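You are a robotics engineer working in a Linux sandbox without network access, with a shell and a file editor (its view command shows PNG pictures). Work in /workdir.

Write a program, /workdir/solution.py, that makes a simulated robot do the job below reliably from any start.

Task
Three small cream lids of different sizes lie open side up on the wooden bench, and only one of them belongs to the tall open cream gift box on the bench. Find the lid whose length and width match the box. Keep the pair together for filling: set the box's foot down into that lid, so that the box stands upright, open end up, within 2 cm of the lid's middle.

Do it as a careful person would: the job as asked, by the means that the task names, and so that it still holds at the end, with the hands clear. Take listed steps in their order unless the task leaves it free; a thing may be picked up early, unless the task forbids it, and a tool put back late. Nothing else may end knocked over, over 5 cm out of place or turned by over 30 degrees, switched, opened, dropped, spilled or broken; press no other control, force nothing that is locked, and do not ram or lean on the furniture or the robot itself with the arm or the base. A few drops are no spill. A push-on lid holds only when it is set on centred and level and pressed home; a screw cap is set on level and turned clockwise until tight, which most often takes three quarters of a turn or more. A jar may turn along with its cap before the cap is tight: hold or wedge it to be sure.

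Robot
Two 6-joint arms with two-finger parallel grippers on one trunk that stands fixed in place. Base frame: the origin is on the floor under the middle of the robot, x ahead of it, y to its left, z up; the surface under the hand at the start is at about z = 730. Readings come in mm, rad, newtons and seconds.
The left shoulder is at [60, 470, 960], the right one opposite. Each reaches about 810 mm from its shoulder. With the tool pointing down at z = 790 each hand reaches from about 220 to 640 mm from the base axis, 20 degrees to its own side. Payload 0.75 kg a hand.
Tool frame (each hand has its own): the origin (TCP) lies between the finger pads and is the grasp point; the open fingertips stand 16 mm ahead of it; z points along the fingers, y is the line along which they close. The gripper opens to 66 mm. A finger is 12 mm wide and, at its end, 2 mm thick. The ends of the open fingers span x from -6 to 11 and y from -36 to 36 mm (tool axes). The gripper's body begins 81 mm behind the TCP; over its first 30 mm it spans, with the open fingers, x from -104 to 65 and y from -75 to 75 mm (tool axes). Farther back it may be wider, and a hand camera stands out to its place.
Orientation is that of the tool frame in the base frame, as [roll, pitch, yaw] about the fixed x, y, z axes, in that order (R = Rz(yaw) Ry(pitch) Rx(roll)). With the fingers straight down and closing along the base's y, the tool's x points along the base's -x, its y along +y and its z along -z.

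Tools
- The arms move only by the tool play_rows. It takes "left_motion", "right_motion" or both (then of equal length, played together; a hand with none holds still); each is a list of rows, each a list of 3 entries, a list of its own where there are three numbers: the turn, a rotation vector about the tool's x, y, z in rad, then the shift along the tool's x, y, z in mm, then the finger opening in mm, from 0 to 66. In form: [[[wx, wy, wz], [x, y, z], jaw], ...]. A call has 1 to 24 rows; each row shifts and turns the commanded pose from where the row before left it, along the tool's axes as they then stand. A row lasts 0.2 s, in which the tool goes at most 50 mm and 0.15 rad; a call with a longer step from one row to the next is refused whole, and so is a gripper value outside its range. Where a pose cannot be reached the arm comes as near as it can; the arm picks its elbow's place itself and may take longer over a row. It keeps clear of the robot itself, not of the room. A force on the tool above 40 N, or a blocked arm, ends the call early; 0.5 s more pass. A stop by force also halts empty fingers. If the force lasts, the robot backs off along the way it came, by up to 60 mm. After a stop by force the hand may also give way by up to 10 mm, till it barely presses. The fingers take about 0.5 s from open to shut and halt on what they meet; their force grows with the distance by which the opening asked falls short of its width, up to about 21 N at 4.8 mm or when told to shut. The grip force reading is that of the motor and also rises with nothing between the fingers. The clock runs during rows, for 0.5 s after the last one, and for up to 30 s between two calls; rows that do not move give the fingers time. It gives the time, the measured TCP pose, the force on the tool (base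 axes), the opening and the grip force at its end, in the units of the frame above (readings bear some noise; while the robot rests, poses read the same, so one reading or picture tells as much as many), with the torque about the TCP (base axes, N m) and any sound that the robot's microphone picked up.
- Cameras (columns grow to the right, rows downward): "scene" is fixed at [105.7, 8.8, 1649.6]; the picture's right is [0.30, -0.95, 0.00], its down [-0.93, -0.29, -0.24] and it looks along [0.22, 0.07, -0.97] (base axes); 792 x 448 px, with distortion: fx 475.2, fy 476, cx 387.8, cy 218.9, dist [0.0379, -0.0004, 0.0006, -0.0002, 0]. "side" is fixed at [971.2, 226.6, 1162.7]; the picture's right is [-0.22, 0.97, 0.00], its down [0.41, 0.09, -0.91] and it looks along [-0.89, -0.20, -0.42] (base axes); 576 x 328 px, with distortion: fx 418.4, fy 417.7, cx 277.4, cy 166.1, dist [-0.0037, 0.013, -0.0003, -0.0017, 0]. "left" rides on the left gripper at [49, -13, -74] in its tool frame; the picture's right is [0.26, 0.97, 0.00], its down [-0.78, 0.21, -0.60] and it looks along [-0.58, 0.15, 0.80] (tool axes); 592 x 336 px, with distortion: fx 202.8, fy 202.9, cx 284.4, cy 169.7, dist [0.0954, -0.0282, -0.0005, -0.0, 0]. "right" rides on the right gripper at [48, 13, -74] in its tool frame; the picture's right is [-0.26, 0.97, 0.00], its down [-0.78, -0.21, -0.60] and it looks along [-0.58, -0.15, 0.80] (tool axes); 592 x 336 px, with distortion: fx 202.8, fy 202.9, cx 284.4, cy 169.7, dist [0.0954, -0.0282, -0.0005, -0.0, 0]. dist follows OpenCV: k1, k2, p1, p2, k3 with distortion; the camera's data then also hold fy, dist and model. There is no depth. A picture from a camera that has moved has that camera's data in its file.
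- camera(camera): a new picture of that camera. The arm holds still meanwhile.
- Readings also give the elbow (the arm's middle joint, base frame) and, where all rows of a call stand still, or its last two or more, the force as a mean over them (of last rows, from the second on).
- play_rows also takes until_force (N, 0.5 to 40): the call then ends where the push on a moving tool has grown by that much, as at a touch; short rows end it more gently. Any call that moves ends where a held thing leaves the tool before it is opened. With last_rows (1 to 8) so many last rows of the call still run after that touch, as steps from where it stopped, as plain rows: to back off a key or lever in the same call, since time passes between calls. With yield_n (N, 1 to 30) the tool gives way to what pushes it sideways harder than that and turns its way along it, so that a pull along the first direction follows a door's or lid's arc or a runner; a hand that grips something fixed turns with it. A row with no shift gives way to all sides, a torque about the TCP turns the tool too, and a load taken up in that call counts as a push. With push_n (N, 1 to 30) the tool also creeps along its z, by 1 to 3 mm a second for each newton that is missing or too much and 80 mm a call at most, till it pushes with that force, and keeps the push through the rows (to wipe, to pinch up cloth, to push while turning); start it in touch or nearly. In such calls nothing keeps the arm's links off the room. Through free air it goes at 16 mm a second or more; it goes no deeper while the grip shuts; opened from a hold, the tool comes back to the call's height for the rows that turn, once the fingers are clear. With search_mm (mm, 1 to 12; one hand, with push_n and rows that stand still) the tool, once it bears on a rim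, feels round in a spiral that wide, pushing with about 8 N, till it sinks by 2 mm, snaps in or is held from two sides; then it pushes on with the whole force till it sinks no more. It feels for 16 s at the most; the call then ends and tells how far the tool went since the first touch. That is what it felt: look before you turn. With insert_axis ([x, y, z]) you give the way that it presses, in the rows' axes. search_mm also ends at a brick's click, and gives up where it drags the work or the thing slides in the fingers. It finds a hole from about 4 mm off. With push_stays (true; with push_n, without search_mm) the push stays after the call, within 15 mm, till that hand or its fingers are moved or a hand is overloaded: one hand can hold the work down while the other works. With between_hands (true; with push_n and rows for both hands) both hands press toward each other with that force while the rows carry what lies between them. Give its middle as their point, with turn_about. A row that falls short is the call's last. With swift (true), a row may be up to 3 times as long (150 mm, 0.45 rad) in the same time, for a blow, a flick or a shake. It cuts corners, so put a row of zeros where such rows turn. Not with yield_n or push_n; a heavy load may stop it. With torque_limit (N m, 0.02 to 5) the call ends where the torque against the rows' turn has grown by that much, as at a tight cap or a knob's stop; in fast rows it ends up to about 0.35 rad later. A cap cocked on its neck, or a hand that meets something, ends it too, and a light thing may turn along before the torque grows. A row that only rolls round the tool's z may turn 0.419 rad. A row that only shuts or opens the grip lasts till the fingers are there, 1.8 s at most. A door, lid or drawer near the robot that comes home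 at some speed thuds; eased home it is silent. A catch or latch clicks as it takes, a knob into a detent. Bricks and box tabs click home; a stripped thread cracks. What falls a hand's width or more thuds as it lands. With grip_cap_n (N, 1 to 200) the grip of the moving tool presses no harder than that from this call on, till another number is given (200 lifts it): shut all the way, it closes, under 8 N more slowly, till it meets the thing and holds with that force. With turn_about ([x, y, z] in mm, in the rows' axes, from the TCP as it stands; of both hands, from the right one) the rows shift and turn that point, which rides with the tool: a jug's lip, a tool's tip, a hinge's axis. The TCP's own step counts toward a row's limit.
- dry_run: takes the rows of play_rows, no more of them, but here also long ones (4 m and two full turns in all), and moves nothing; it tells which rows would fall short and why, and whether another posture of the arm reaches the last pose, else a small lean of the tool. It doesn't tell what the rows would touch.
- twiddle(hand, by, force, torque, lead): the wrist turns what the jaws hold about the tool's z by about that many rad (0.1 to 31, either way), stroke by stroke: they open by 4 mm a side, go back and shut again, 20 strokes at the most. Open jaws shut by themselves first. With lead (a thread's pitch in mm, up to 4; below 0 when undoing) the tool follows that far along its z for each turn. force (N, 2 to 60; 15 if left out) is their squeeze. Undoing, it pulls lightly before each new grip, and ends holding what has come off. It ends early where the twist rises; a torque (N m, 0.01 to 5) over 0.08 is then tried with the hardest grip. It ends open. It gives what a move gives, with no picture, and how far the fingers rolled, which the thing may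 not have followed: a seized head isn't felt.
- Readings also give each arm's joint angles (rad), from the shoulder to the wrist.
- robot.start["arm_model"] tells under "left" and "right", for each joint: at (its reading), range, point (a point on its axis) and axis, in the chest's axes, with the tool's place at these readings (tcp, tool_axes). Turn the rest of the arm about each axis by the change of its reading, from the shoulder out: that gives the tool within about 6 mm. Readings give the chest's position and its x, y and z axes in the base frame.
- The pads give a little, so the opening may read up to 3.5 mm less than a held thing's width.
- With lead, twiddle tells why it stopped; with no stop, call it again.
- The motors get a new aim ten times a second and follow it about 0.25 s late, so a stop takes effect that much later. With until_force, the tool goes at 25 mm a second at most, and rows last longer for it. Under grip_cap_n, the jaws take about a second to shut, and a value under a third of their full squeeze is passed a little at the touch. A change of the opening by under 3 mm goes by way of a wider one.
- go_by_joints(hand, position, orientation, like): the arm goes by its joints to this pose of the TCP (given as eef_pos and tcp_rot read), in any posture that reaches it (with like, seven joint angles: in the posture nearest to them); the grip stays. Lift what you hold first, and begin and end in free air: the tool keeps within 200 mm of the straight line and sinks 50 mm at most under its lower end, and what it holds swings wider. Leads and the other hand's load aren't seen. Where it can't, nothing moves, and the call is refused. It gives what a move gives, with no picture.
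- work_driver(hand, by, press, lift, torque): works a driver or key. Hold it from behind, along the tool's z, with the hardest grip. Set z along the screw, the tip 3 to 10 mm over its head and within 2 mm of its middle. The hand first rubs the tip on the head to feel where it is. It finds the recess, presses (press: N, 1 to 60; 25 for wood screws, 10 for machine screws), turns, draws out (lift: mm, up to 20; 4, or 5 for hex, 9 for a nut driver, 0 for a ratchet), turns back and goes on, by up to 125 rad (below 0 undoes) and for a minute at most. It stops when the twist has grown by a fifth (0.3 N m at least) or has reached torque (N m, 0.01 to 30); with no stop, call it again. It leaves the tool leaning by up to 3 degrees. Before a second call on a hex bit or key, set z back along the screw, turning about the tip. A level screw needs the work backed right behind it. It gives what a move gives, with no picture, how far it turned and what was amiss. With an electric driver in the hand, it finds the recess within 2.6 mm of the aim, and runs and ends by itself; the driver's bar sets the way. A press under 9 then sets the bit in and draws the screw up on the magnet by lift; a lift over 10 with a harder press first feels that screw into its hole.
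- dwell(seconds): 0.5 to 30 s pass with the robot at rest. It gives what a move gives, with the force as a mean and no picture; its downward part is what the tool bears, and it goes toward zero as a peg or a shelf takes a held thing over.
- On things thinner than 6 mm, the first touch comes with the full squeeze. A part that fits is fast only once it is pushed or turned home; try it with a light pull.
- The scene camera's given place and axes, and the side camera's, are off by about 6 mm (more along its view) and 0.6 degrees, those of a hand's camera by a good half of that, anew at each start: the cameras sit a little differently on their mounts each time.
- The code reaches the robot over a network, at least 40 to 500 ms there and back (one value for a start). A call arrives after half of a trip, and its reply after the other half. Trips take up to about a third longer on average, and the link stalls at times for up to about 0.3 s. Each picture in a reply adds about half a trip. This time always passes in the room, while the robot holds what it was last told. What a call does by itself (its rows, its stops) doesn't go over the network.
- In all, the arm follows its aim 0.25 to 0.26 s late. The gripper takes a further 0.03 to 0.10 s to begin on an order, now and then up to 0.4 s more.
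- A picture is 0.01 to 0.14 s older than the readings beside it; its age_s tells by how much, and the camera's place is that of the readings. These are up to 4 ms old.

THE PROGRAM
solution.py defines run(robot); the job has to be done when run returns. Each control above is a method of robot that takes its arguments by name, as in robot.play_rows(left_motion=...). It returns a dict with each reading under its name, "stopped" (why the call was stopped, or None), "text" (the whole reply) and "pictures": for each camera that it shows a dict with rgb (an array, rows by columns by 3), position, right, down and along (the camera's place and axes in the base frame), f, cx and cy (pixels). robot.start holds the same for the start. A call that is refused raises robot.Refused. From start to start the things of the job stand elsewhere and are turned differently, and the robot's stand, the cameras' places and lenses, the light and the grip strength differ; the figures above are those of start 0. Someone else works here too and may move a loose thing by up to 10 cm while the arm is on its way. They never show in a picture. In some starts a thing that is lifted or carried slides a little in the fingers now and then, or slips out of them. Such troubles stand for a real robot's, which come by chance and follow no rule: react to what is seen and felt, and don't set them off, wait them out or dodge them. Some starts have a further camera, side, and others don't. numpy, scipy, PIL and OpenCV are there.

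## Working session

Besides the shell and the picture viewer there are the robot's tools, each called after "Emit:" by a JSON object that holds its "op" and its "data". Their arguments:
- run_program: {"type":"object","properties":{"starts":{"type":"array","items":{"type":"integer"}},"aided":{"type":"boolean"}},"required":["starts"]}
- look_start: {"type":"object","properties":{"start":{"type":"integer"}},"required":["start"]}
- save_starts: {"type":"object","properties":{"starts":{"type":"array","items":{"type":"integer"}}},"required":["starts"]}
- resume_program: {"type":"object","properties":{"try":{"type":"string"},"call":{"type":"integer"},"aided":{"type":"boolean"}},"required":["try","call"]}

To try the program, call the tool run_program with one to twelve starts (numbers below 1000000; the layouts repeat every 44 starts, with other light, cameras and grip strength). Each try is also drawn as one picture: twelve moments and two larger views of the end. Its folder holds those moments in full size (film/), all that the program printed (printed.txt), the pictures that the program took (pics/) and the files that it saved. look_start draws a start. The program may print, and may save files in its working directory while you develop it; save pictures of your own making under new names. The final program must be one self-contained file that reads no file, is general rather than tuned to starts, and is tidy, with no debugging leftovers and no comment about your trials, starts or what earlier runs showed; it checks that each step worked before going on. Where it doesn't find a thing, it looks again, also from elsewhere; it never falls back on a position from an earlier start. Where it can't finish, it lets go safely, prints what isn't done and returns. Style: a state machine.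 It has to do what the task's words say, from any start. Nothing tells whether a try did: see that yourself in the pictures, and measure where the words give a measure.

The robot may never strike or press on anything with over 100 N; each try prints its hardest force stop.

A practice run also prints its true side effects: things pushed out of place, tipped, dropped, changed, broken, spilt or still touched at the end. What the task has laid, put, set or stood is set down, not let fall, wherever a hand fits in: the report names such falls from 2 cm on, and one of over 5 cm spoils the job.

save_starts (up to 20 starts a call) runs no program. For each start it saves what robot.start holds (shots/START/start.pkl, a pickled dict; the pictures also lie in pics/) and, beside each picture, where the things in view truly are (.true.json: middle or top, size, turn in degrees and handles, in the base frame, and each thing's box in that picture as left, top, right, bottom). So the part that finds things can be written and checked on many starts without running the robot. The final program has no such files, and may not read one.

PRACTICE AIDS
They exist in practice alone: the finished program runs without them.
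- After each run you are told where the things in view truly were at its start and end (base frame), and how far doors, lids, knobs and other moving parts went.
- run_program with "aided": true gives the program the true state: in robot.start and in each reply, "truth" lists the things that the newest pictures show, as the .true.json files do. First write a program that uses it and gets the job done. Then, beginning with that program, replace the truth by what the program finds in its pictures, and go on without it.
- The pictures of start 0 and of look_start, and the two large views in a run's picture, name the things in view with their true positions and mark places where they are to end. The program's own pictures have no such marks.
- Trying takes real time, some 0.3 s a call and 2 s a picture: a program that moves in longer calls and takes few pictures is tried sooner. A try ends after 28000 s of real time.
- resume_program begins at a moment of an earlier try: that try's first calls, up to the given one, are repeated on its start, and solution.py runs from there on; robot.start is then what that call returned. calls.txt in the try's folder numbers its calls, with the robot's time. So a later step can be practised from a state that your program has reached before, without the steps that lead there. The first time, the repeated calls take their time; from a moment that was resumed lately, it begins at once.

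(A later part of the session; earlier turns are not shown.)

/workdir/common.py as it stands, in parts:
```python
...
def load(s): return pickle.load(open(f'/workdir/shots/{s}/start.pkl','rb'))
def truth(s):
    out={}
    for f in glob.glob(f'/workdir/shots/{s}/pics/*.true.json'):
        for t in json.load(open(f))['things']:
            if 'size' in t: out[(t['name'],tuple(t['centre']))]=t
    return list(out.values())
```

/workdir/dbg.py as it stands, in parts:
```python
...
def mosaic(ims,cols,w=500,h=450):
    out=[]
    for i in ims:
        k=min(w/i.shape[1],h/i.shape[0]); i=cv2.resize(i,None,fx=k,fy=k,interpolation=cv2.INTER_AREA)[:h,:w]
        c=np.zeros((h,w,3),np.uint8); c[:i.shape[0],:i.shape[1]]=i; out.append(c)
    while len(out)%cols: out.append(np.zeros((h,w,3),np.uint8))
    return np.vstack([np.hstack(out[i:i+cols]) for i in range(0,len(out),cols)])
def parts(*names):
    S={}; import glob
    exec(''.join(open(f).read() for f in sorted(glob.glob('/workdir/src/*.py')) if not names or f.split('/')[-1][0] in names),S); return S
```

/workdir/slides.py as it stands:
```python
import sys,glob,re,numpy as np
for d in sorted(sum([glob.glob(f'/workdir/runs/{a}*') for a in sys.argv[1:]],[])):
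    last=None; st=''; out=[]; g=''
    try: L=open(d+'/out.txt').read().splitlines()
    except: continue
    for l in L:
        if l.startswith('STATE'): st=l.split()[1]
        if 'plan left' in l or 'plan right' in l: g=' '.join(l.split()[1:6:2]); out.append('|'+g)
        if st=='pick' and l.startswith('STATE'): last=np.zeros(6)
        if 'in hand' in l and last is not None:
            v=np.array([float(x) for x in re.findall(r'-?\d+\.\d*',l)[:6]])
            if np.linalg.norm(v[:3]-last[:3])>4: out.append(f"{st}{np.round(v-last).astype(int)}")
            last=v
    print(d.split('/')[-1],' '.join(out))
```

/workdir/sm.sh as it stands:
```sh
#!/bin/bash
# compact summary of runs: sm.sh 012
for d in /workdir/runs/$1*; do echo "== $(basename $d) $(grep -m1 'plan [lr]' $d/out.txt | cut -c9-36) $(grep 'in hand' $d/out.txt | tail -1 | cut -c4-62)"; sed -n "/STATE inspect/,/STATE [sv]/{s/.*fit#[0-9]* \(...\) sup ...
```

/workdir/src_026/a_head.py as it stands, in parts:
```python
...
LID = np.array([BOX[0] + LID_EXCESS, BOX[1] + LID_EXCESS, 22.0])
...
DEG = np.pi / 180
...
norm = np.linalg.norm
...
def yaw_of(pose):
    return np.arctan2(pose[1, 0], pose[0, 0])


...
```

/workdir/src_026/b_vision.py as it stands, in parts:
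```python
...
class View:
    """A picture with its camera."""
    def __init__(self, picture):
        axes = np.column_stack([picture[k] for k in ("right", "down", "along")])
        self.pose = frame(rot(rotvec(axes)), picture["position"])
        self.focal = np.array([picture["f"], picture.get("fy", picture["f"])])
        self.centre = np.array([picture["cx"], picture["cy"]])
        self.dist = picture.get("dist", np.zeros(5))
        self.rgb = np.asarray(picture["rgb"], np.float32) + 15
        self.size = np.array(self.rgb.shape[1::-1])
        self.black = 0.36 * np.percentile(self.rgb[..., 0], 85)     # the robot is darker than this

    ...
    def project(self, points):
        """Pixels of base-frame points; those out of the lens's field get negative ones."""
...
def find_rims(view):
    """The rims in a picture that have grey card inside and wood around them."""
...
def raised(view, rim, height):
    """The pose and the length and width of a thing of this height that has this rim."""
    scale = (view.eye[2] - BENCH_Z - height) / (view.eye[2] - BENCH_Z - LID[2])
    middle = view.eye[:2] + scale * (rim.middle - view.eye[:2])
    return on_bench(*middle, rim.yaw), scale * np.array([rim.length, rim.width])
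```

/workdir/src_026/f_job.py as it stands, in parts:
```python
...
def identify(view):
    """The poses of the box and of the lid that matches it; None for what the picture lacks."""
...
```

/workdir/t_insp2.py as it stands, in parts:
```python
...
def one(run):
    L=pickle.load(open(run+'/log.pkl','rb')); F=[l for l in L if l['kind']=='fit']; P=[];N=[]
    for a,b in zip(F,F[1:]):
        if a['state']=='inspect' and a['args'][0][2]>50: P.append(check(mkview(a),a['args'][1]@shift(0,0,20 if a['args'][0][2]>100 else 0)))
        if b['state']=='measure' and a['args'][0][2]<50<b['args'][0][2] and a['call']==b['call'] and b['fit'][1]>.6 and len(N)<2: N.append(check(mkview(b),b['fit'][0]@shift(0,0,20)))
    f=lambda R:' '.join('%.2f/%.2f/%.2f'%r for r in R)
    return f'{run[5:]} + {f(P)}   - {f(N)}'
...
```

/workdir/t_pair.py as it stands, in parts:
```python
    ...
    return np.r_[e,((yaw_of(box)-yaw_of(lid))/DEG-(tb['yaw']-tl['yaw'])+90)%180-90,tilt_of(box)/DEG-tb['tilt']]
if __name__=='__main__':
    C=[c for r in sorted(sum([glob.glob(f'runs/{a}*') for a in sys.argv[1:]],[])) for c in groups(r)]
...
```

Emit:
{"op": "run_program", "data": {"starts": [104,66,71,90], "aided": true}}

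```text
start 104: the program ran to its end; ended at 249 s after 98 calls; force stops 0; side effects: none; picture: runs/028_start104/film.png
truly, at the start (base frame, mm): wide gift box middle [349.0, -30.0, 786.0], turned -45.0 degrees; wide gift box lid middle [629.0, -52.0, 741.0], turned -179.0 degrees; slim gift box lid middle [391.0, 164.0, 741.0], turned -45.0 degrees; maroon gift box lid middle [504.0, -133.0, 736.0], turned -45.0 degrees; front left blank near short wall middle [409.0, 277.0, 731.0], turned to 0.0 degrees (shut 0.0, open 90.0); front right blank near short wall middle [524.0, 162.0, 731.0], turned to 0.0 degrees (shut 0.0, open 90.0); front left blank right long wall middle [497.0, 285.0, 731.0], turned to 0.0 degrees (shut 0.0, open 90.0); front right blank left long wall middle [533.0, 250.0, 731.0], turned to 0.0 degrees (shut 0.0, open 90.0); box blank middle [453.0, 325.0, 731.0], turned -42.0 degrees; box blank middle [573.0, 205.0, 731.0], turned -49.0 degrees; front left blank left long wall middle [408.0, 365.0, 731.0], turned to 0.0 degrees (shut 0.0, open 90.0); front right blank right long wall middle [612.0, 160.0, 731.0], turned to 0.0 degrees (shut 0.0, open 90.0); front left blank far short wall middle [496.0, 374.0, 731.0], turned to 0.0 degrees (shut 0.0, open 90.0); front right blank far short wall middle [622.0, 248.0, 731.0], turned to 0.0 degrees (shut 0.0, open 90.0); batch card middle [304.0, 431.0, 731.0], turned -45.0 degrees
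truly, at the end (base frame, mm): wide gift box middle [610.0, -56.0, 788.0], turned -178.0 degrees; wide gift box lid middle [611.0, -57.0, 741.0], turned -178.0 degrees; batch card middle [304.0, 431.0, 731.0], turned -45.0 degrees; ink pad middle [240.0, 580.0, 738.0], turned -45.0 degrees; bone folder middle [399.0, 520.0, 733.0], turned -37.0 degrees; front left blank left long wall middle [408.0, 365.0, 731.0], turned to 0.0 degrees (shut 0.0, open 90.0); rubber stamp middle [191.0, 672.0, 769.0], turned -45.0 degrees; box blank middle [453.0, 325.0, 731.0], turned -42.0 degrees; front left blank near short wall middle [409.0, 277.0, 731.0], turned to 0.0 degrees (shut 0.0, open 90.0); front left blank far short wall middle [496.0, 374.0, 731.0], turned to 0.0 degrees (shut 0.0, open 90.0); banded bundle of 20 blanks middle [516.0, 615.0, 750.0], turned -43.0 degrees; top bench blank near short wall middle [564.0, 433.0, 735.0], turned to -0.0 degrees (shut 0.0, open 90.0); middle bench blank near short wall middle [562.0, 435.0, 733.0], turned to 0.0 degrees (shut 0.0, open 90.0); stay tape reel middle [361.0, 757.0, 739.0], turned -45.0 degrees; front left blank right long wall middle [497.0, 285.0, 731.0], turned to 0.0 degrees (shut 0.0, open 90.0); top bench blank left long wall middle [564.0, 522.0, 735.0], turned to -0.0 degrees (shut 0.0, open 90.0)
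truly, parts that move: front left blank near short wall turns from 0 (shut) to 90 (open) degrees: 0 at the start, 0 to 0 on the way, 0 at the end; front right blank near short wall turns from 0 (shut) to 90 (open) degrees: 0 at the start, 0 to 0 on the way, 0 at the end; front left blank right long wall turns from 0 (shut) to 90 (open) degrees: 0 at the start, 0 to 0 on the way, 0 at the end; front right blank left long wall turns from 0 (shut) to 90 (open) degrees: 0 at the start, 0 to 0 on the way, 0 at the end; front left blank left long wall turns from 0 (shut) to 90 (open) degrees: 0 at the start, 0 to 0 on the way, 0 at the end; front right blank right long wall turns from 0 (shut) to 90 (open) degrees: 0 at the start, 0 to 0 on the way, 0 at the end; front left blank far short wall turns from 0 (shut) to 90 (open) degrees: 0 at the start, 0 to 0 on the way, 0 at the end; front right blank far short wall turns from 0 (shut) to 90 (open) degrees: 0 at the start, 0 to 0 on the way, 0 at the end
Done: the box stands in its lid.
survey survey plan approach pick carry tilt measure enter seat release inspect verify

start 66: the program ran to its end; ended at 159 s after 61 calls; force stops 0; side effects: none; picture: runs/028_start66/film.png
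truly, at the start (base frame, mm): wide gift box middle [300.0, 21.0, 786.0], turned -45.0 degrees; wide gift box lid middle [573.0, -7.0, 741.0], turned 35.0 degrees; maroon gift box lid middle [433.0, -62.0, 736.0], turned -45.0 degrees; slim gift box lid middle [320.0, 235.0, 741.0], turned -45.0 degrees; front right blank near short wall middle [453.0, 233.0, 731.0], turned to 0.0 degrees (shut 0.0, open 90.0); front left blank near short wall middle [338.0, 348.0, 731.0], turned to 0.0 degrees (shut 0.0, open 90.0); box blank middle [502.0, 276.0, 731.0], turned -49.0 degrees; front right blank left long wall middle [463.0, 321.0, 731.0], turned to 0.0 degrees (shut 0.0, open 90.0); taped tray middle [605.0, 159.0, 739.0], turned -41.0 degrees; front left blank right long wall middle [427.0, 356.0, 731.0], turned to 0.0 degrees (shut 0.0, open 90.0); front right blank right long wall middle [541.0, 230.0, 731.0], turned to 0.0 degrees (shut 0.0, open 90.0); maroon box lid middle [707.0, 57.0, 738.0], turned -48.0 degrees
truly, at the end (base frame, mm): wide gift box middle [577.0, -22.0, 788.0], turned -146.0 degrees; wide gift box lid middle [576.0, -22.0, 741.0], turned 34.0 degrees; batch card middle [233.0, 502.0, 731.0], turned -45.0 degrees; front left blank left long wall middle [337.0, 436.0, 731.0], turned to 0.0 degrees (shut 0.0, open 90.0); box blank middle [382.0, 396.0, 731.0], turned -42.0 degrees; bone folder middle [329.0, 591.0, 733.0], turned -37.0 degrees; front left blank near short wall middle [338.0, 348.0, 731.0], turned to 0.0 degrees (shut 0.0, open 90.0); front left blank far short wall middle [425.0, 444.0, 731.0], turned to 0.0 degrees (shut 0.0, open 90.0); front left blank right long wall middle [427.0, 356.0, 731.0], turned to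 0.0 degrees (shut 0.0, open 90.0); top bench blank near short wall middle [493.0, 504.0, 735.0], turned to -0.0 degrees (shut 0.0, open 90.0); middle bench blank near short wall middle [491.0, 506.0, 733.0], turned to 0.0 degrees (shut 0.0, open 90.0); bottom bench blank near short wall middle [492.0, 505.0, 731.0], turned to 0.0 degrees (shut 0.0, open 90.0); slim gift box lid middle [320.0, 235.0, 741.0], turned -45.0 degrees; front right blank left long wall middle [463.0, 321.0, 731.0], turned to 0.0 degrees (shut 0.0, open 90.0); top bench blank left long wall middle [493.0, 593.0, 735.0], turned to -0.0 degrees (shut 0.0, open 90.0); box blank middle [537.0, 552.0, 735.0], turned -43.0 degrees
truly, parts that move: front right blank near short wall turns from 0 (shut) to 90 (open) degrees: 0 at the start, 0 to 0 on the way, 0 at the end; front left blank near short wall turns from 0 (shut) to 90 (open) degrees: 0 at the start, 0 to 0 on the way, 0 at the end; front right blank left long wall turns from 0 (shut) to 90 (open) degrees: 0 at the start, 0 to 0 on the way, 0 at the end; front left blank right long wall turns from 0 (shut) to 90 (open) degrees: 0 at the start, 0 to 0 on the way, 0 at the end; front right blank right long wall turns from 0 (shut) to 90 (open) degrees: 0 at the start, 0 to 0 on the way, 0 at the end; front left blank left long wall turns from 0 (shut) to 90 (open) degrees: 0 at the start, 0 to 0 on the way, 0 at the end; front left blank far short wall turns from 0 (shut) to 90 (open) degrees: 0 at the start, 0 to 0 on the way, 0 at the end; top bench blank near short wall turns from 0 (shut) to 90 (open) degrees: -0 at the start, -0 to -0 on the way, -0 at the end
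Done: the box stands in its lid.
survey plan approach pick carry tilt measure enter seat release inspect verify

start 71: the program ran to its end; ended at 286 s after 118 calls; force stops 0; side effects: none; picture: runs/028_start71/film.png
truly, at the start (base frame, mm): wide gift box middle [369.0, -55.0, 786.0], turned -45.0 degrees; wide gift box lid middle [514.0, -45.0, 741.0], turned 129.0 degrees; front right blank near short wall middle [382.0, 162.0, 731.0], turned to 0.0 degrees (shut 0.0, open 90.0); slim gift box lid middle [249.0, 164.0, 741.0], turned -45.0 degrees; front right blank right long wall middle [471.0, 160.0, 731.0], turned to 0.0 degrees (shut 0.0, open 90.0); box blank middle [431.0, 205.0, 731.0], turned -49.0 degrees; front right blank left long wall middle [392.0, 250.0, 731.0], turned to 0.0 degrees (shut 0.0, open 90.0); taped tray middle [534.0, 88.0, 739.0], turned -41.0 degrees; front left blank right long wall middle [356.0, 285.0, 731.0], turned to 0.0 degrees (shut 0.0, open 90.0); maroon gift box lid middle [362.0, -133.0, 736.0], turned -45.0 degrees; front left blank near short wall middle [268.0, 277.0, 731.0], turned to 0.0 degrees (shut 0.0, open 90.0); front right blank far short wall middle [480.0, 248.0, 731.0], turned to 0.0 degrees (shut 0.0, open 90.0); box blank middle [311.0, 325.0, 731.0], turned -42.0 degrees; rear right blank near short wall middle [518.0, 296.0, 731.0], turned to 0.0 degrees (shut 0.0, open 90.0); front left blank far short wall middle [355.0, 374.0, 731.0], turned to 0.0 degrees (shut 0.0, open 90.0); front left blank left long wall middle [266.0, 365.0, 731.0], turned to 0.0 degrees (shut 0.0, open 90.0)
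truly, at the end (base frame, mm): wide gift box middle [514.0, -40.0, 788.0], turned -49.0 degrees; wide gift box lid middle [514.0, -40.0, 741.0], turned 131.0 degrees; bone folder middle [258.0, 520.0, 733.0], turned -37.0 degrees; front left blank left long wall middle [266.0, 365.0, 731.0], turned to 0.0 degrees (shut 0.0, open 90.0); batch card middle [163.0, 431.0, 731.0], turned -45.0 degrees; front left blank far short wall middle [355.0, 374.0, 731.0], turned to 0.0 degrees (shut 0.0, open 90.0); banded bundle of 20 blanks middle [375.0, 615.0, 750.0], turned -43.0 degrees; box blank middle [311.0, 325.0, 731.0], turned -42.0 degrees; top bench blank near short wall middle [422.0, 433.0, 735.0], turned to -0.0 degrees (shut 0.0, open 90.0); middle bench blank near short wall middle [421.0, 435.0, 733.0], turned to 0.0 degrees (shut 0.0, open 90.0); top bench blank left long wall middle [423.0, 522.0, 735.0], turned to -0.0 degrees (shut 0.0, open 90.0); bottom bench blank near short wall middle [421.0, 434.0, 731.0], turned to 0.0 degrees (shut 0.0, open 90.0); front left blank near short wall middle [268.0, 277.0, 731.0], turned to 0.0 degrees (shut 0.0, open 90.0); box blank middle [467.0, 481.0, 735.0], turned -43.0 degrees; ink pad middle [99.0, 580.0, 738.0], turned -45.0 degrees; front left blank right long wall middle [356.0, 285.0, 731.0], turned to 0.0 degrees (shut 0.0, open 90.0)
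truly, parts that move: front right blank near short wall turns from 0 (shut) to 90 (open) degrees: 0 at the start, 0 to 0 on the way, 0 at the end; front right blank right long wall turns from 0 (shut) to 90 (open) degrees: 0 at the start, 0 to 0 on the way, 0 at the end; front right blank left long wall turns from 0 (shut) to 90 (open) degrees: 0 at the start, 0 to 0 on the way, 0 at the end; front left blank right long wall turns from 0 (shut) to 90 (open) degrees: 0 at the start, 0 to 0 on the way, 0 at the end; front left blank near short wall turns from 0 (shut) to 90 (open) degrees: 0 at the start, 0 to 0 on the way, 0 at the end; front right blank far short wall turns from 0 (shut) to 90 (open) degrees: 0 at the start, 0 to 0 on the way, 0 at the end; rear right blank near short wall turns from 0 (shut) to 90 (open) degrees: 0 at the start, 0 to 0 on the way, 0 at the end; front left blank far short wall turns from 0 (shut) to 90 (open) degrees: 0 at the start, 0 to 0 on the way, 0 at the end
Done: the box stands in its lid.
survey plan approach pick carry tilt measure enter seat lift_out tilt put_back survey plan approach pick carry tilt measure enter seat release inspect verify

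start 90: the program ran to its end; ended at 122 s after 54 calls; force stops 0; side effects: none; picture: runs/028_start90/film.png
truly, at the start (base frame, mm): wide gift box middle [371.0, -22.0, 786.0], turned -45.0 degrees; wide gift box lid middle [516.0, -1.0, 741.0], turned 178.0 degrees; maroon gift box lid middle [504.0, -133.0, 736.0], turned -45.0 degrees; slim gift box lid middle [391.0, 164.0, 741.0], turned -45.0 degrees; front left blank near short wall middle [409.0, 277.0, 731.0], turned to 0.0 degrees (shut 0.0, open 90.0); front right blank near short wall middle [524.0, 162.0, 731.0], turned to 0.0 degrees (shut 0.0, open 90.0); box blank middle [453.0, 325.0, 731.0], turned -42.0 degrees; front left blank right long wall middle [497.0, 285.0, 731.0], turned to 0.0 degrees (shut 0.0, open 90.0)
truly, at the end (base frame, mm): wide gift box middle [506.0, -10.0, 788.0], turned 178.0 degrees; wide gift box lid middle [506.0, -10.0, 741.0], turned 178.0 degrees; batch card middle [304.0, 431.0, 731.0], turned -45.0 degrees; ink pad middle [240.0, 580.0, 738.0], turned -45.0 degrees; bone folder middle [399.0, 520.0, 733.0], turned -37.0 degrees; front left blank left long wall middle [408.0, 365.0, 731.0], turned to 0.0 degrees (shut 0.0, open 90.0); rubber stamp middle [191.0, 672.0, 769.0], turned -45.0 degrees; box blank middle [453.0, 325.0, 731.0], turned -42.0 degrees; front left blank near short wall middle [409.0, 277.0, 731.0], turned to 0.0 degrees (shut 0.0, open 90.0); front left blank far short wall middle [496.0, 374.0, 731.0], turned to 0.0 degrees (shut 0.0, open 90.0); banded bundle of 20 blanks middle [516.0, 615.0, 750.0], turned -43.0 degrees; top bench blank near short wall middle [564.0, 433.0, 735.0], turned to -0.0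 degrees (shut 0.0, open 90.0); middle bench blank near short wall middle [562.0, 435.0, 733.0], turned to 0.0 degrees (shut 0.0, open 90.0); front left blank right long wall middle [497.0, 285.0, 731.0], turned to 0.0 degrees (shut 0.0, open 90.0); top bench blank left long wall middle [564.0, 522.0, 735.0], turned to -0.0 degrees (shut 0.0, open 90.0); stay tape reel middle [361.0, 757.0, 739.0], turned -45.0 degrees
truly, parts that move: front left blank near short wall turns from 0 (shut) to 90 (open) degrees: 0 at the start, 0 to 0 on the way, 0 at the end; front right blank near short wall turns from 0 (shut) to 90 (open) degrees: 0 at the start, 0 to 0 on the way, 0 at the end; front left blank right long wall turns from 0 (shut) to 90 (open) degrees: 0 at the start, 0 to 0 on the way, 0 at the end; front left blank left long wall turns from 0 (shut) to 90 (open) degrees: 0 at the start, 0 to 0 on the way, 0 at the end; front left blank far short wall turns from 0 (shut) to 90 (open) degrees: 0 at the start, 0 to 0 on the way, 0 at the end; top bench blank near short wall turns from 0 (shut) to 90 (open) degrees: -0 at the start, -0 to -0 on the way, -0 at the end; middle bench blank near short wall turns from 0 (shut) to 90 (open) degrees: 0 at the start, 0 to 0 on the way, 0 at the end; top bench blank left long wall turns from 0 (shut) to 90 (open) degrees: -0 at the start, -0 to -0 on the way, -0 at the end
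Done: the box stands in its lid.
survey plan approach pick carry tilt measure enter seat release inspect verify
```

```bash
cd /workdir; ./sm.sh 028 | grep -v "^INSPECT"; python3 slides.py 028; sed -n '1,/STATE plan/p' runs/028_start104/out.txt | cut -c1-140; sed -n '/STATE measure/,/STATE survey/p' runs/028_start71/out.txt | grep -v "fit#\|sight" | head -28 | cut -c1-130
```

```text
== 028_start104 right width 44.0 lean 40 [-2 in hand True [-1.5  2.6  2.3] [-0.4  0.6  2.2] width 42.9
TE survey the matching lid was not found
measure enter inset [ 32.9 -13.9] depth -14.2 rpy [ 20.2 -15.4 4.7] ERR [ 3.8 -0.2 -0.5] m57.7/37 m12.8/28 m6.5/44
seat release inset [-6.5 -9. ] depth 18.8 rpy [-0.3 -1.7 0.1] 
COLLAR 0.80
== 028_start66 right width 44.0 lean 30 [-1 in hand True [-2.   0.4  5.2] [ 0.1 -1.6 -0.2] width 42.9
measure enter inset [ 5.5 17.9] depth -17.3 rpy [ 19.8 -10.2 0.1] ERR [ 0.4 -0.8 -0.2] m1.2/26
seat release inset [ -5.7 -11.9] depth 19.6 rpy [-0.2 1. 0.1] 
COLLAR 0.99
== 028_start71 left width 44.0 lean 40 [ 0. in hand True [3.2 1.7 0.4] [0.4 0.1 0.6] width 42.8
measure enter inset [ 4.4 10.1] depth -18.6 rpy [ 18.7 -10.2 -2.1] ERR [0.1 1.3 0.1] m1.9/36
seat lift_out inset [16.2 -6.6] depth 22.8 rpy [ -0.1 -15.2 0.9] 
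TE lift_out the box did not go down into the lid
TE put_back the lid is out of reach with this grip
measure enter inset [ 7.9 12.2] depth -23.5 rpy [-19.8 -9.6 3. ] ERR [-0.5 0.2 0.7] m1.9/58
seat release inset [ -7.2 -11.2] depth 19.8 rpy [ 0.1 -0.7 0.3] 
COLLAR 1.00
== 028_start90 right width 44.0 lean 30 [-1 in hand True [-1.3  0.1 -1.1] [0.2 0.6 1.2] width 42.8
measure enter inset [8.6 0.4] depth -19.9 rpy [ 16. -10.7 0.1] ERR [-0.1 0.2 -0.5] m2.0/65
seat release inset [-5.6 -8.7] depth 21.1 rpy [ 0.1 -0.8 -0.1] 
COLLAR 0.92
028_start104 |right 44.0 40
028_start66 |right 44.0 30 seat[-1  0  5  0 -2  0]
028_start71 |left 44.0 40 enter[ 0  0 -7  0  0  0] seat[ 3  0  6  0 14  0] |left 44.0 40
028_start90 |right 44.0 30
   cameras ['scene', 'right', 'left', 'side']
STATE survey call 0 
   truth@3 box [349 -30 786] -45 t0 f0; box lid [629 -52 741] -179 t0 f0;
   identify [array([355.7, -24.6, 135. ]), None] eye [  89.4   20.  1637.7]
   identify [None, None] eye [ 625.6  665.8 1206.8]
   identify [None, None] eye [ 241.3  247.4 1180. ]
   identify [array([361.6, -42.6, 140. ]), None] eye [ 240.3 -246.9 1180. ]
   identify [None, None] eye [ 165.9  278.1 1180.5]
   identify [array([366.8, -30. , 140. ]), None] eye [ 165.1 -275.6 1181. ]
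   identify [None, None] eye [ 329.4  217.5 1181.3]
   identify [array([360.5, -52.8, 140. ]), None] eye [ 328.8 -218.1 1181.4]
STATE survey call 22 the matching lid was not found
   identify [array([355.7, -24.6, 135. ]), None] eye [  89.4   20.  1637.7]
   identify [None, None] eye [ 625.6  665.8 1206.8]
   identify [None, None] eye [ 239.8  248.8 1180.9]
   identify [array([362. , -42.6, 140. ]), None] eye [ 239.7 -245.7 1181.1]
   identify [None, None] eye [ 167.3  277.5 1180.5]
   identify [array([367. , -29.8, 140. ]), None] eye [ 164.4 -277.1 1181.1]
   identify [None, None] eye [ 332.6  215.6 1181.3]
   identify [array([360.6, -52.6, 140. ]), array([652.7, -57. ,   5. ])] eye [ 329.3 -216.7 1180.5]
STATE plan call 42 
STATE measure call 27 
   truth@30 box [501 -47 843] -52 t21 f46; box lid [514 -45 741] 129 t0 f0;
   in hand True [ 0.9 -0.   3.4] [0.2 1.4 0.6] width 42.6
   truth@32 box [501 -47 842] -52 t21 f44; box lid [514 -45 741] 129 t0 f0;
   truth@37 box [500 -47 839] -52 t21 f42; box lid [514 -45 741] 129 t0 f0;
   in hand True [ 0.9 -0.   3.4] [0.2 1.4 0.6] width 42.6
   truth@39 box [500 -47 838] -52 t21 f41; box lid [514 -45 741] 129 t0 f0;
   triangulate miss 1.9 angle 36
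   measure enter call 39 inset [ 4.4 10.1] depth -18.6 rpy [ 18.7 -10.2  -2.1] ERR [0.1 1.3 0.1]
STATE enter call 39 
   lead_to True call 40 inset [ 8.9 10.8] depth -7.4 rpy [ 19.  -10.6   0.3] 
   truth@41 box [504 -49 827] -50 t21 f30; box lid [514 -45 741] 129 t0 f0;
   in hand True [ 0.9  0.  -3.2] [0.2 1.4 0.6] width 42.6
   lead_to True call 44 inset [11.1  8.3] depth 7.0 rpy [ 18.9 -11.1  -0.3] 
STATE seat call 44 
   truth@48 box [507 -49 797] -49 t14 f2; box lid [511 -55 741] 131 t0 f0;
   in hand True [ 4.  -0.1  2.9] [ 0.6 15.3  0.3] width 42.6
   seat lift_out call 49 inset [16.2 -6.6] depth 22.8 rpy [ -0.1 -15.2   0.9] 
STATE lift_out call 49 the box did not go down into the lid
   truth@51 box [507 -49 837] -49 t14 f42; box lid [511 -55 741] 131 t0 f0;
   in hand True [ 4.  -0.1  2.9] [ 0.6 15.3  0.3] width 42.6
STATE tilt call 52 
STATE put_back call 52 the lid is out of reach with this grip
   truth@56 box [368 -56 836] -44 t2 f48; box lid [511 -55 741] 131 t0 f0;
   in hand True [ 4.5 -0.1  6.7] [ 0.6 16.6  0.4] width 42.6
STATE survey call 61 
STATE measure call 90 
   truth@93 box [517 -46 846] -46 t22 f48; box lid [511 -55 741] 131 t0 f0;
```

```bash
cd /workdir && cat > t_104.py <<'E'
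import dbg,json,glob,cv2,sys,numpy as np
globals().update(dbg.parts()); np.set_printoptions(precision=1,suppress=True)
f=sorted(glob.glob('runs/028_start104/pics/*scene.json'))[1]
d=json.load(open(f)); d['rgb']=cv2.imread(f[:-4]+'png')[:,:,::-1]; v=View(d)
for r in find_rims(v): print(r.middle.round(),round(r.yaw/DEG),r.length,r.width,round(r.score,2),round(r.shade,2))
p=v.project(np.array([[629,-52,752.]]))[0].astype(int)
a=cv2.resize(d['rgb'][max(p[1]-45,0):p[1]+45,p[0]-60:p[0]+60,::-1],None,fx=5,fy=5,interpolation=cv2.INTER_CUBIC)
cv2.imwrite('v/b.png',dbg.mosaic([d['rgb'][:,:,::-1],a],2,700,400))
E
python3 t_104.py; grep -n "fit#\|in hand\|STATE" runs/028_start71/out.txt | sed -n 8,34p | cut -c1-110
```

```text
[386. -30.] 135 99.5 48.5 0.99 1.23
[398. 173.] 45 50.0 42.5 0.96 0.25
[641. -44.] 0 95.0 51.5 0.55 -0.11
16:STATE pick call 15 
18:   fit#4 box sup 0.86 n 34 d [-0.3  1.4  0.4] [0.  0.2 0.1]
19:   in hand True [ 0.4 -0.  -0.2] [ 0.2 -0.1  0.5] width 42.6
21:   fit#5 box sup 0.89 n 32 d [-0.2  0.   0.2] [ 0.  -0.3  0. ]
22:   in hand True [ 0.4 -0.  -0.2] [ 0.2 -0.1  0.5] width 42.6
23:STATE carry call 22 
25:   fit#6 box sup 0.92 n 61 d [-0.8  0.   4.6] [ 0.1 -2.9  0.1]
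26:   in hand True [ 1.1 -0.   2.9] [0.2 2.8 0.6] width 42.6
27:STATE tilt call 25 
28:STATE measure call 27 
30:   fit#7 box sup 0.59 n 19 d [ 1.8 -0.  -0.8] [-0.   1.4 -0.1]
31:   in hand True [ 0.9 -0.   3.4] [0.2 1.4 0.6] width 42.6
33:   fit#8 lid sup 0.91 n 47 d [-8.2  0.1  1. ] [0.1 0.4 1. ]
34:   fit#9 box sup 0.65 n 46 d [-0.3 -1.3  0. ] [-1.  -1.7 -1.8]
37:   fit#10 box sup 0.88 n 15 d [-0.1  0.   0.1] [-0.  -0.1  0. ]
38:   in hand True [ 0.9 -0.   3.4] [0.2 1.4 0.6] width 42.6
40:   fit#11 lid sup 0.97 n 19 d [4.  5.3 6.9] [ 0.7  0.1 -0.5]
41:   fit#12 box sup 0.88 n 47 d [-1.4 -1.  -1.6] [-0.  -2.2 -2. ]
45:STATE enter call 39 
48:   fit#13 box sup 0.59 n 20 d [-4.2 -0.  -5.2] [ 0. -0.  0.]
49:   in hand True [ 0.9  0.  -3.2] [0.2 1.4 0.6] width 42.6
51:STATE seat call 44 
53:   fit#14 box sup 0.76 n 69 d [-10.5  -0.6  14.2] [  0.2 -13.8  -0.6]
54:   in hand True [ 4.  -0.1  2.9] [ 0.6 15.3  0.3] width 42.6
56:STATE lift_out call 49 the box did not go down into the lid
58:   fit#15 box sup 0.79 n 73 d [-0.2 -0.1 -0.2] [ 0.1 -0.  -0.2]
59:   in hand True [ 4.  -0.1  2.9] [ 0.6 15.3  0.3] width 42.6
```

View /workdir/v/b.png

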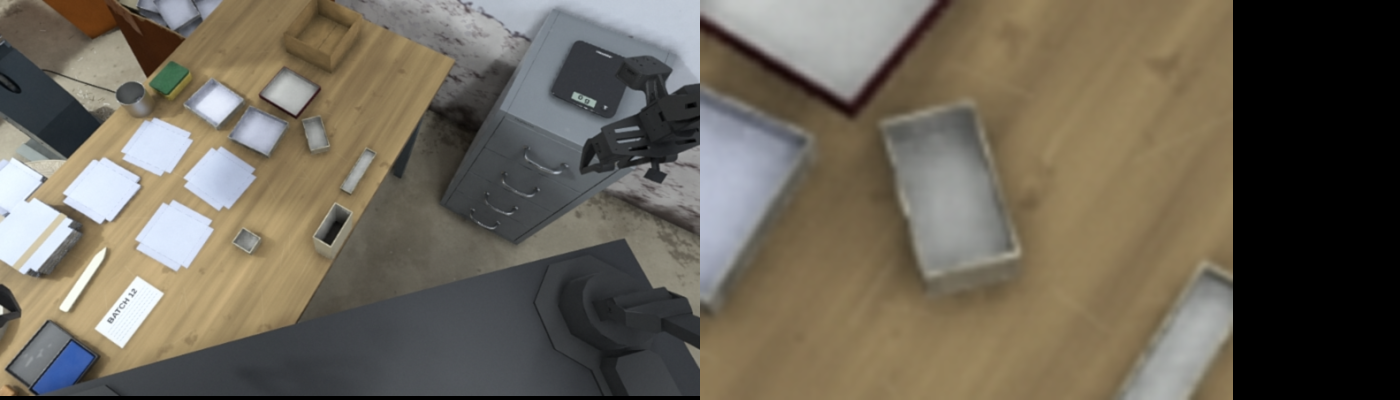

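Emit:
{"op": "save_starts", "data": {"starts": [88,89,90,91,92,93,94,95,96,97,98,99,100,101,102,103,104,105,106,107]}}

```text
shots/88: start.pkl, pics/000_scene.true.json, pics/000_right.true.json, pics/000_left.true.json, pics/000_side.true.json
shots/89: start.pkl, pics/000_scene.true.json, pics/000_right.true.json, pics/000_left.true.json, pics/000_side.true.json
shots/90: start.pkl, pics/000_scene.true.json, pics/000_right.true.json, pics/000_left.true.json, pics/000_side.true.json
shots/91: start.pkl, pics/000_scene.true.json, pics/000_right.true.json, pics/000_left.true.json, pics/000_side.true.json
shots/92: start.pkl, pics/000_scene.true.json, pics/000_right.true.json, pics/000_left.true.json, pics/000_side.true.json
shots/93: start.pkl, pics/000_scene.true.json, pics/000_right.true.json, pics/000_left.true.json, pics/000_side.true.json
shots/94: start.pkl, pics/000_scene.true.json, pics/000_right.true.json, pics/000_left.true.json, pics/000_side.true.json
shots/95: start.pkl, pics/000_scene.true.json, pics/000_right.true.json, pics/000_left.true.json, pics/000_side.true.json
shots/96: start.pkl, pics/000_scene.true.json, pics/000_right.true.json, pics/000_left.true.json, pics/000_side.true.json
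shots/97: start.pkl, pics/000_scene.true.json, pics/000_right.true.json, pics/000_left.true.json, pics/000_side.true.json
shots/98: start.pkl, pics/000_scene.true.json, pics/000_right.true.json, pics/000_left.true.json, pics/000_side.true.json
shots/99: start.pkl, pics/000_scene.true.json, pics/000_right.true.json, pics/000_left.true.json, pics/000_side.true.json
shots/100: start.pkl, pics/000_scene.true.json, pics/000_right.true.json, pics/000_left.true.json, pics/000_side.true.json
shots/101: start.pkl, pics/000_scene.true.json, pics/000_right.true.json, pics/000_left.true.json, pics/000_side.true.json
shots/102: start.pkl, pics/000_scene.true.json, pics/000_right.true.json, pics/000_left.true.json, pics/000_side.true.json
shots/103: start.pkl, pics/000_scene.true.json, pics/000_right.true.json, pics/000_left.true.json, pics/000_side.true.json
shots/104: start.pkl, pics/000_scene.true.json, pics/000_right.true.json, pics/000_left.true.json, pics/000_side.true.json
shots/105: start.pkl, pics/000_scene.true.json, pics/000_right.true.json, pics/000_left.true.json, pics/000_side.true.json
shots/106: start.pkl, pics/000_scene.true.json, pics/000_right.true.json, pics/000_left.true.json, pics/000_side.true.json
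shots/107: start.pkl, pics/000_scene.true.json, pics/000_right.true.json, pics/000_left.true.json, pics/000_side.true.json
```

```bash
cd /workdir; cat common.py; ls shots | wc -l; cat t_det.py
```

```text
import pickle, json, glob, os, numpy as np, cv2
def load(s): return pickle.load(open(f'/workdir/shots/{s}/start.pkl','rb'))
def truth(s):
    out={}
    for f in glob.glob(f'/workdir/shots/{s}/pics/*.true.json'):
        for t in json.load(open(f))['things']:
            if 'size' in t: out[(t['name'],tuple(t['centre']))]=t
    return list(out.values())
52
import sys,time; from common import *
exec(open('src/a_head.py').read()+open('src/b_vision.py').read())
np.set_printoptions(precision=0,suppress=True,linewidth=150)
for s in range(32):
    st=load(s); T={t['name']:t for t in truth(s)}
    v=View(st['pictures']['scene']); t=time.time(); rims=find_rims(v); out=[]
    for r in rims:
        tag='?'
        for nm,k in (('wide gift box','BOX'),('wide gift box lid','LID'),('slim gift box lid','slim'),('maroon gift box lid','long')):
            if nm in T:
                P,sz=raised(v,r,T[nm]['size'][2])
                if norm(P[:2,3]-T[nm]['centre'][:2])<30: tag=k; break
        if tag=='?': P,sz=raised(v,r,22)
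        if tag=='?' and sz[1]>80: continue
        out.append(f"{tag}{sz} {r.score:.2f} {r.shade:.1f}"+(f" @{P[:2,3]}" if tag=='?' else ''))
    print(s,f'{time.time()-t:.1f}s',' | '.join(sorted(out)))
```

Emit:
{"op": "save_starts", "data": {"starts": [108,109,110,111,112,113,114,115,116,117,118,119,132,133,134,135,136,137,138,139]}}

```text
shots/108: start.pkl, pics/000_scene.true.json, pics/000_right.true.json, pics/000_left.true.json, pics/000_side.true.json
shots/109: start.pkl, pics/000_scene.true.json, pics/000_right.true.json, pics/000_left.true.json, pics/000_side.true.json
shots/110: start.pkl, pics/000_scene.true.json, pics/000_right.true.json, pics/000_left.true.json, pics/000_side.true.json
shots/111: start.pkl, pics/000_scene.true.json, pics/000_right.true.json, pics/000_left.true.json, pics/000_side.true.json
shots/112: start.pkl, pics/000_scene.true.json, pics/000_right.true.json, pics/000_left.true.json, pics/000_side.true.json
shots/113: start.pkl, pics/000_scene.true.json, pics/000_right.true.json, pics/000_left.true.json, pics/000_side.true.json
shots/114: start.pkl, pics/000_scene.true.json, pics/000_right.true.json, pics/000_left.true.json, pics/000_side.true.json
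shots/115: start.pkl, pics/000_scene.true.json, pics/000_right.true.json, pics/000_left.true.json, pics/000_side.true.json
shots/116: start.pkl, pics/000_scene.true.json, pics/000_right.true.json, pics/000_left.true.json, pics/000_side.true.json
shots/117: start.pkl, pics/000_scene.true.json, pics/000_right.true.json, pics/000_left.true.json, pics/000_side.true.json
shots/118: start.pkl, pics/000_scene.true.json, pics/000_right.true.json, pics/000_left.true.json, pics/000_side.true.json
shots/119: start.pkl, pics/000_scene.true.json, pics/000_right.true.json, pics/000_left.true.json, pics/000_side.true.json
shots/132: start.pkl, pics/000_scene.true.json, pics/000_right.true.json, pics/000_left.true.json, pics/000_side.true.json
shots/133: start.pkl, pics/000_scene.true.json, pics/000_right.true.json, pics/000_left.true.json, pics/000_side.true.json
shots/134: start.pkl, pics/000_scene.true.json, pics/000_right.true.json, pics/000_left.true.json, pics/000_side.true.json
shots/135: start.pkl, pics/000_scene.true.json, pics/000_right.true.json, pics/000_left.true.json, pics/000_side.true.json
shots/136: start.pkl, pics/000_scene.true.json, pics/000_right.true.json, pics/000_left.true.json, pics/000_side.true.json
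shots/137: start.pkl, pics/000_scene.true.json, pics/000_right.true.json, pics/000_left.true.json, pics/000_side.true.json
shots/138: start.pkl, pics/000_scene.true.json, pics/000_right.true.json, pics/000_left.true.json, pics/000_side.true.json
shots/139: start.pkl, pics/000_scene.true.json, pics/000_right.true.json, pics/000_left.true.json, pics/000_side.true.json
```

Emit:
{"op": "save_starts", "data": {"starts": [140,141,142,143,144,145,146,147,148,149,150,151,152,153,154,155,156,157,158,159]}}

```text
shots/140: start.pkl, pics/000_scene.true.json, pics/000_right.true.json, pics/000_left.true.json, pics/000_side.true.json
shots/141: start.pkl, pics/000_scene.true.json, pics/000_right.true.json, pics/000_left.true.json, pics/000_side.true.json
shots/142: start.pkl, pics/000_scene.true.json, pics/000_right.true.json, pics/000_left.true.json, pics/000_side.true.json
shots/143: start.pkl, pics/000_scene.true.json, pics/000_right.true.json, pics/000_left.true.json, pics/000_side.true.json
shots/144: start.pkl, pics/000_scene.true.json, pics/000_right.true.json, pics/000_left.true.json, pics/000_side.true.json
shots/145: start.pkl, pics/000_scene.true.json, pics/000_right.true.json, pics/000_left.true.json, pics/000_side.true.json
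shots/146: start.pkl, pics/000_scene.true.json, pics/000_right.true.json, pics/000_left.true.json, pics/000_side.true.json
shots/147: start.pkl, pics/000_scene.true.json, pics/000_right.true.json, pics/000_left.true.json, pics/000_side.true.json
shots/148: start.pkl, pics/000_scene.true.json, pics/000_right.true.json, pics/000_left.true.json, pics/000_side.true.json
shots/149: start.pkl, pics/000_scene.true.json, pics/000_right.true.json, pics/000_left.true.json, pics/000_side.true.json
shots/150: start.pkl, pics/000_scene.true.json, pics/000_right.true.json, pics/000_left.true.json, pics/000_side.true.json
shots/151: start.pkl, pics/000_scene.true.json, pics/000_right.true.json, pics/000_left.true.json, pics/000_side.true.json
shots/152: start.pkl, pics/000_scene.true.json, pics/000_right.true.json, pics/000_left.true.json, pics/000_side.true.json
shots/153: start.pkl, pics/000_scene.true.json, pics/000_right.true.json, pics/000_left.true.json, pics/000_side.true.json
shots/154: start.pkl, pics/000_scene.true.json, pics/000_right.true.json, pics/000_left.true.json, pics/000_side.true.json
shots/155: start.pkl, pics/000_scene.true.json, pics/000_right.true.json, pics/000_left.true.json, pics/000_side.true.json
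shots/156: start.pkl, pics/000_scene.true.json, pics/000_right.true.json, pics/000_left.true.json, pics/000_side.true.json
shots/157: start.pkl, pics/000_scene.true.json, pics/000_right.true.json, pics/000_left.true.json, pics/000_side.true.json
shots/158: start.pkl, pics/000_scene.true.json, pics/000_right.true.json, pics/000_left.true.json, pics/000_side.true.json
shots/159: start.pkl, pics/000_scene.true.json, pics/000_right.true.json, pics/000_left.true.json, pics/000_side.true.json
```

```bash
cd /workdir; cat > t_id.py <<'E'
# identify() on all saved scene pictures + the first scene picture of each run
import sys,time,glob,pickle; from common import *; import dbg
from multiprocessing import Pool
cv2.setNumThreads(1)
S=dbg.parts(); globals().update(S); np.set_printoptions(precision=0,suppress=True,linewidth=150)
def cases():
    for d in sorted(os.listdir('shots'),key=int):
        T=json.load(open(f'shots/{d}/pics/000_scene.true.json'))['things']
        yield 's'+d,load(d)['pictures']['scene'],{t['name']:t for t in truth(d)},{t['name'] for t in T}
    for r in sorted(glob.glob('runs/01[6-9]*')+glob.glob('runs/0[2-9]*')):
        if not os.path.exists(r+'/log.pkl'): continue
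        l=[l for l in pickle.load(open(r+'/log.pkl','rb')) if 'picture' in l][0]
        if 'truth' in l['reply']: T={t['name']:t for t in l['reply']['truth']}; yield r[5:],l['picture'],T,set(T)
def one(c):
    n,pic,T,vis=c; v=View(pic); rims=find_rims(v); o={'n':n,'other':[]}
    for r in rims:
        for nm,k in (('wide gift box','box'),('wide gift box lid','lid')):
            if nm in T:
                P,sz=raised(v,r,T[nm]['size'][2])
                if norm(P[:2,3]-T[nm]['centre'][:2])<32 and abs(sz-T[nm]['size'][:2]).max()<9: o.setdefault(k,(round(r.score,2),round(r.shade,2),sz.round().tolist())); break
        else:
            P,sz=raised(v,r,22)
            if abs(sz-LID[:2]).max()<9 and norm(P[:2,3]-T['wide gift box']['centre'][:2])>90: o['other'].append((P[:2,3].round().tolist(),round(r.score,2)))
    b,l=identify(v)
    o['res']=['-' if p is None else 'ok' if nm in T and norm(p[:2,3]-T[nm]['centre'][:2])<32 and abs((yaw_of(p)/DEG-T[nm]['yaw']+90)%180-90)<8 else 'WRONG' for p,nm in ((b,'wide gift box'),(l,'wide gift box lid'))]
    o['vis']=['wide gift box' in vis,'wide gift box lid' in vis]
    return o
if __name__=='__main__':
    with Pool(4) as P: R=P.map(one,list(cases()))
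    print(len(R),'box ok',sum(o['res'][0]=='ok' for o in R),'lid ok',sum(o['res'][1]=='ok' for o in R))
    for k in('box','lid'): print(k,'score pct',np.percentile([o[k][0]*100 for o in R if k in o],[0,2,5,10,25,50]))
    for o in R:
        if o['res']!=['ok','ok'] or o['other']: print(str(o).replace('np.float64','').replace('np.float32',''))
E
time python3 t_id.py
```

```text
141 box ok 138 lid ok 136
box score pct [ 52.  73.  89.  94.  99. 100.]
lid score pct [ 55.  72.  85.  90.  97. 100.]
{'n': 's1', 'other': [], 'box': ((0.99), (0.94), [89.0, 43.0]), 'lid': ((0.59), (-0.01), [94.0, 50.0]), 'res': ['ok', '-'], 'vis': [True, True]}
{'n': 's18', 'other': [], 'lid': ((0.96), (0.21), [94.0, 50.0]), 'box': ((0.52), (1.14), [89.0, 45.0]), 'res': ['-', 'ok'], 'vis': [True, True]}
{'n': 's28', 'other': [], 'box': ((1.0), (1.39), [88.0, 44.0]), 'res': ['ok', '-'], 'vis': [True, True]}
{'n': 's29', 'other': [([661.0, -204.0], (0.56))], 'box': ((1.0), (0.58), [88.0, 43.0]), 'lid': ((1.0), (0.08), [94.0, 50.0]), 'res': ['ok', 'ok'], 'vis': [True, True]}
{'n': 's99', 'other': [([316.0, 405.0], (0.48))], 'box': ((1.0), (1.4), [88.0, 44.0]), 'lid': ((0.88), (-0.03), [94.0, 53.0]), 'res': ['ok', 'ok'], 'vis': [True, True]}
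{'n': 's104', 'other': [], 'box': ((0.99), (1.24), [89.0, 44.0]), 'lid': ((0.59), (-0.11), [95.0, 52.0]), 'res': ['ok', '-'], 'vis': [True, True]}
{'n': 's107', 'other': [([697.0, 251.0], (0.51))], 'box': ((1.0), (1.43), [89.0, 45.0]), 'lid': ((0.87), (0.17), [95.0, 50.0]), 'res': ['ok', 'ok'], 'vis': [True, True]}
{'n': 's109', 'other': [], 'box': ((0.74), (1.47), [91.0, 42.0]), 'res': ['ok', '-'], 'vis': [True, True]}
{'n': 's142', 'other': [], 'lid': ((0.97), (0.08), [95.0, 48.0]), 'res': ['-', 'ok'], 'vis': [True, True]}
{'n': 's145', 'other': [([265.0, 364.0], (0.46))], 'box': ((1.0), (1.49), [88.0, 43.0]), 'lid': ((0.97), (0.17), [94.0, 50.0]), 'res': ['ok', 'ok'], 'vis': [True, True]}
{'n': 's148', 'other': [([612.0, 170.0], (0.48))], 'box': ((1.0), (1.34), [88.0, 44.0]), 'lid': ((0.78), (-0.01), [95.0, 47.0]), 'res': ['ok', 'ok'], 'vis': [True, True]}
{'n': 's153', 'other': [], 'lid': ((0.76), (0.16), [95.0, 50.0]), 'box': ((0.6), (1.32), [88.0, 48.0]), 'res': ['-', 'ok'], 'vis': [True, True]}
{'n': 's155', 'other': [([667.0, -280.0], (0.45))], 'lid': ((1.0), (0.09), [94.0, 47.0]), 'box': ((1.0), (1.44), [88.0, 43.0]), 'res': ['ok', 'ok'], 'vis': [True, True]}
{'n': '028_start104', 'other': [], 'box': ((0.99), (1.23), [89.0, 44.0]), 'lid': ((0.55), (-0.11), [95.0, 52.0]), 'res': ['ok', '-'], 'vis': [True, True]}
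real	2m34.257s
user	4m52.123s
sys	0m7.664s
```

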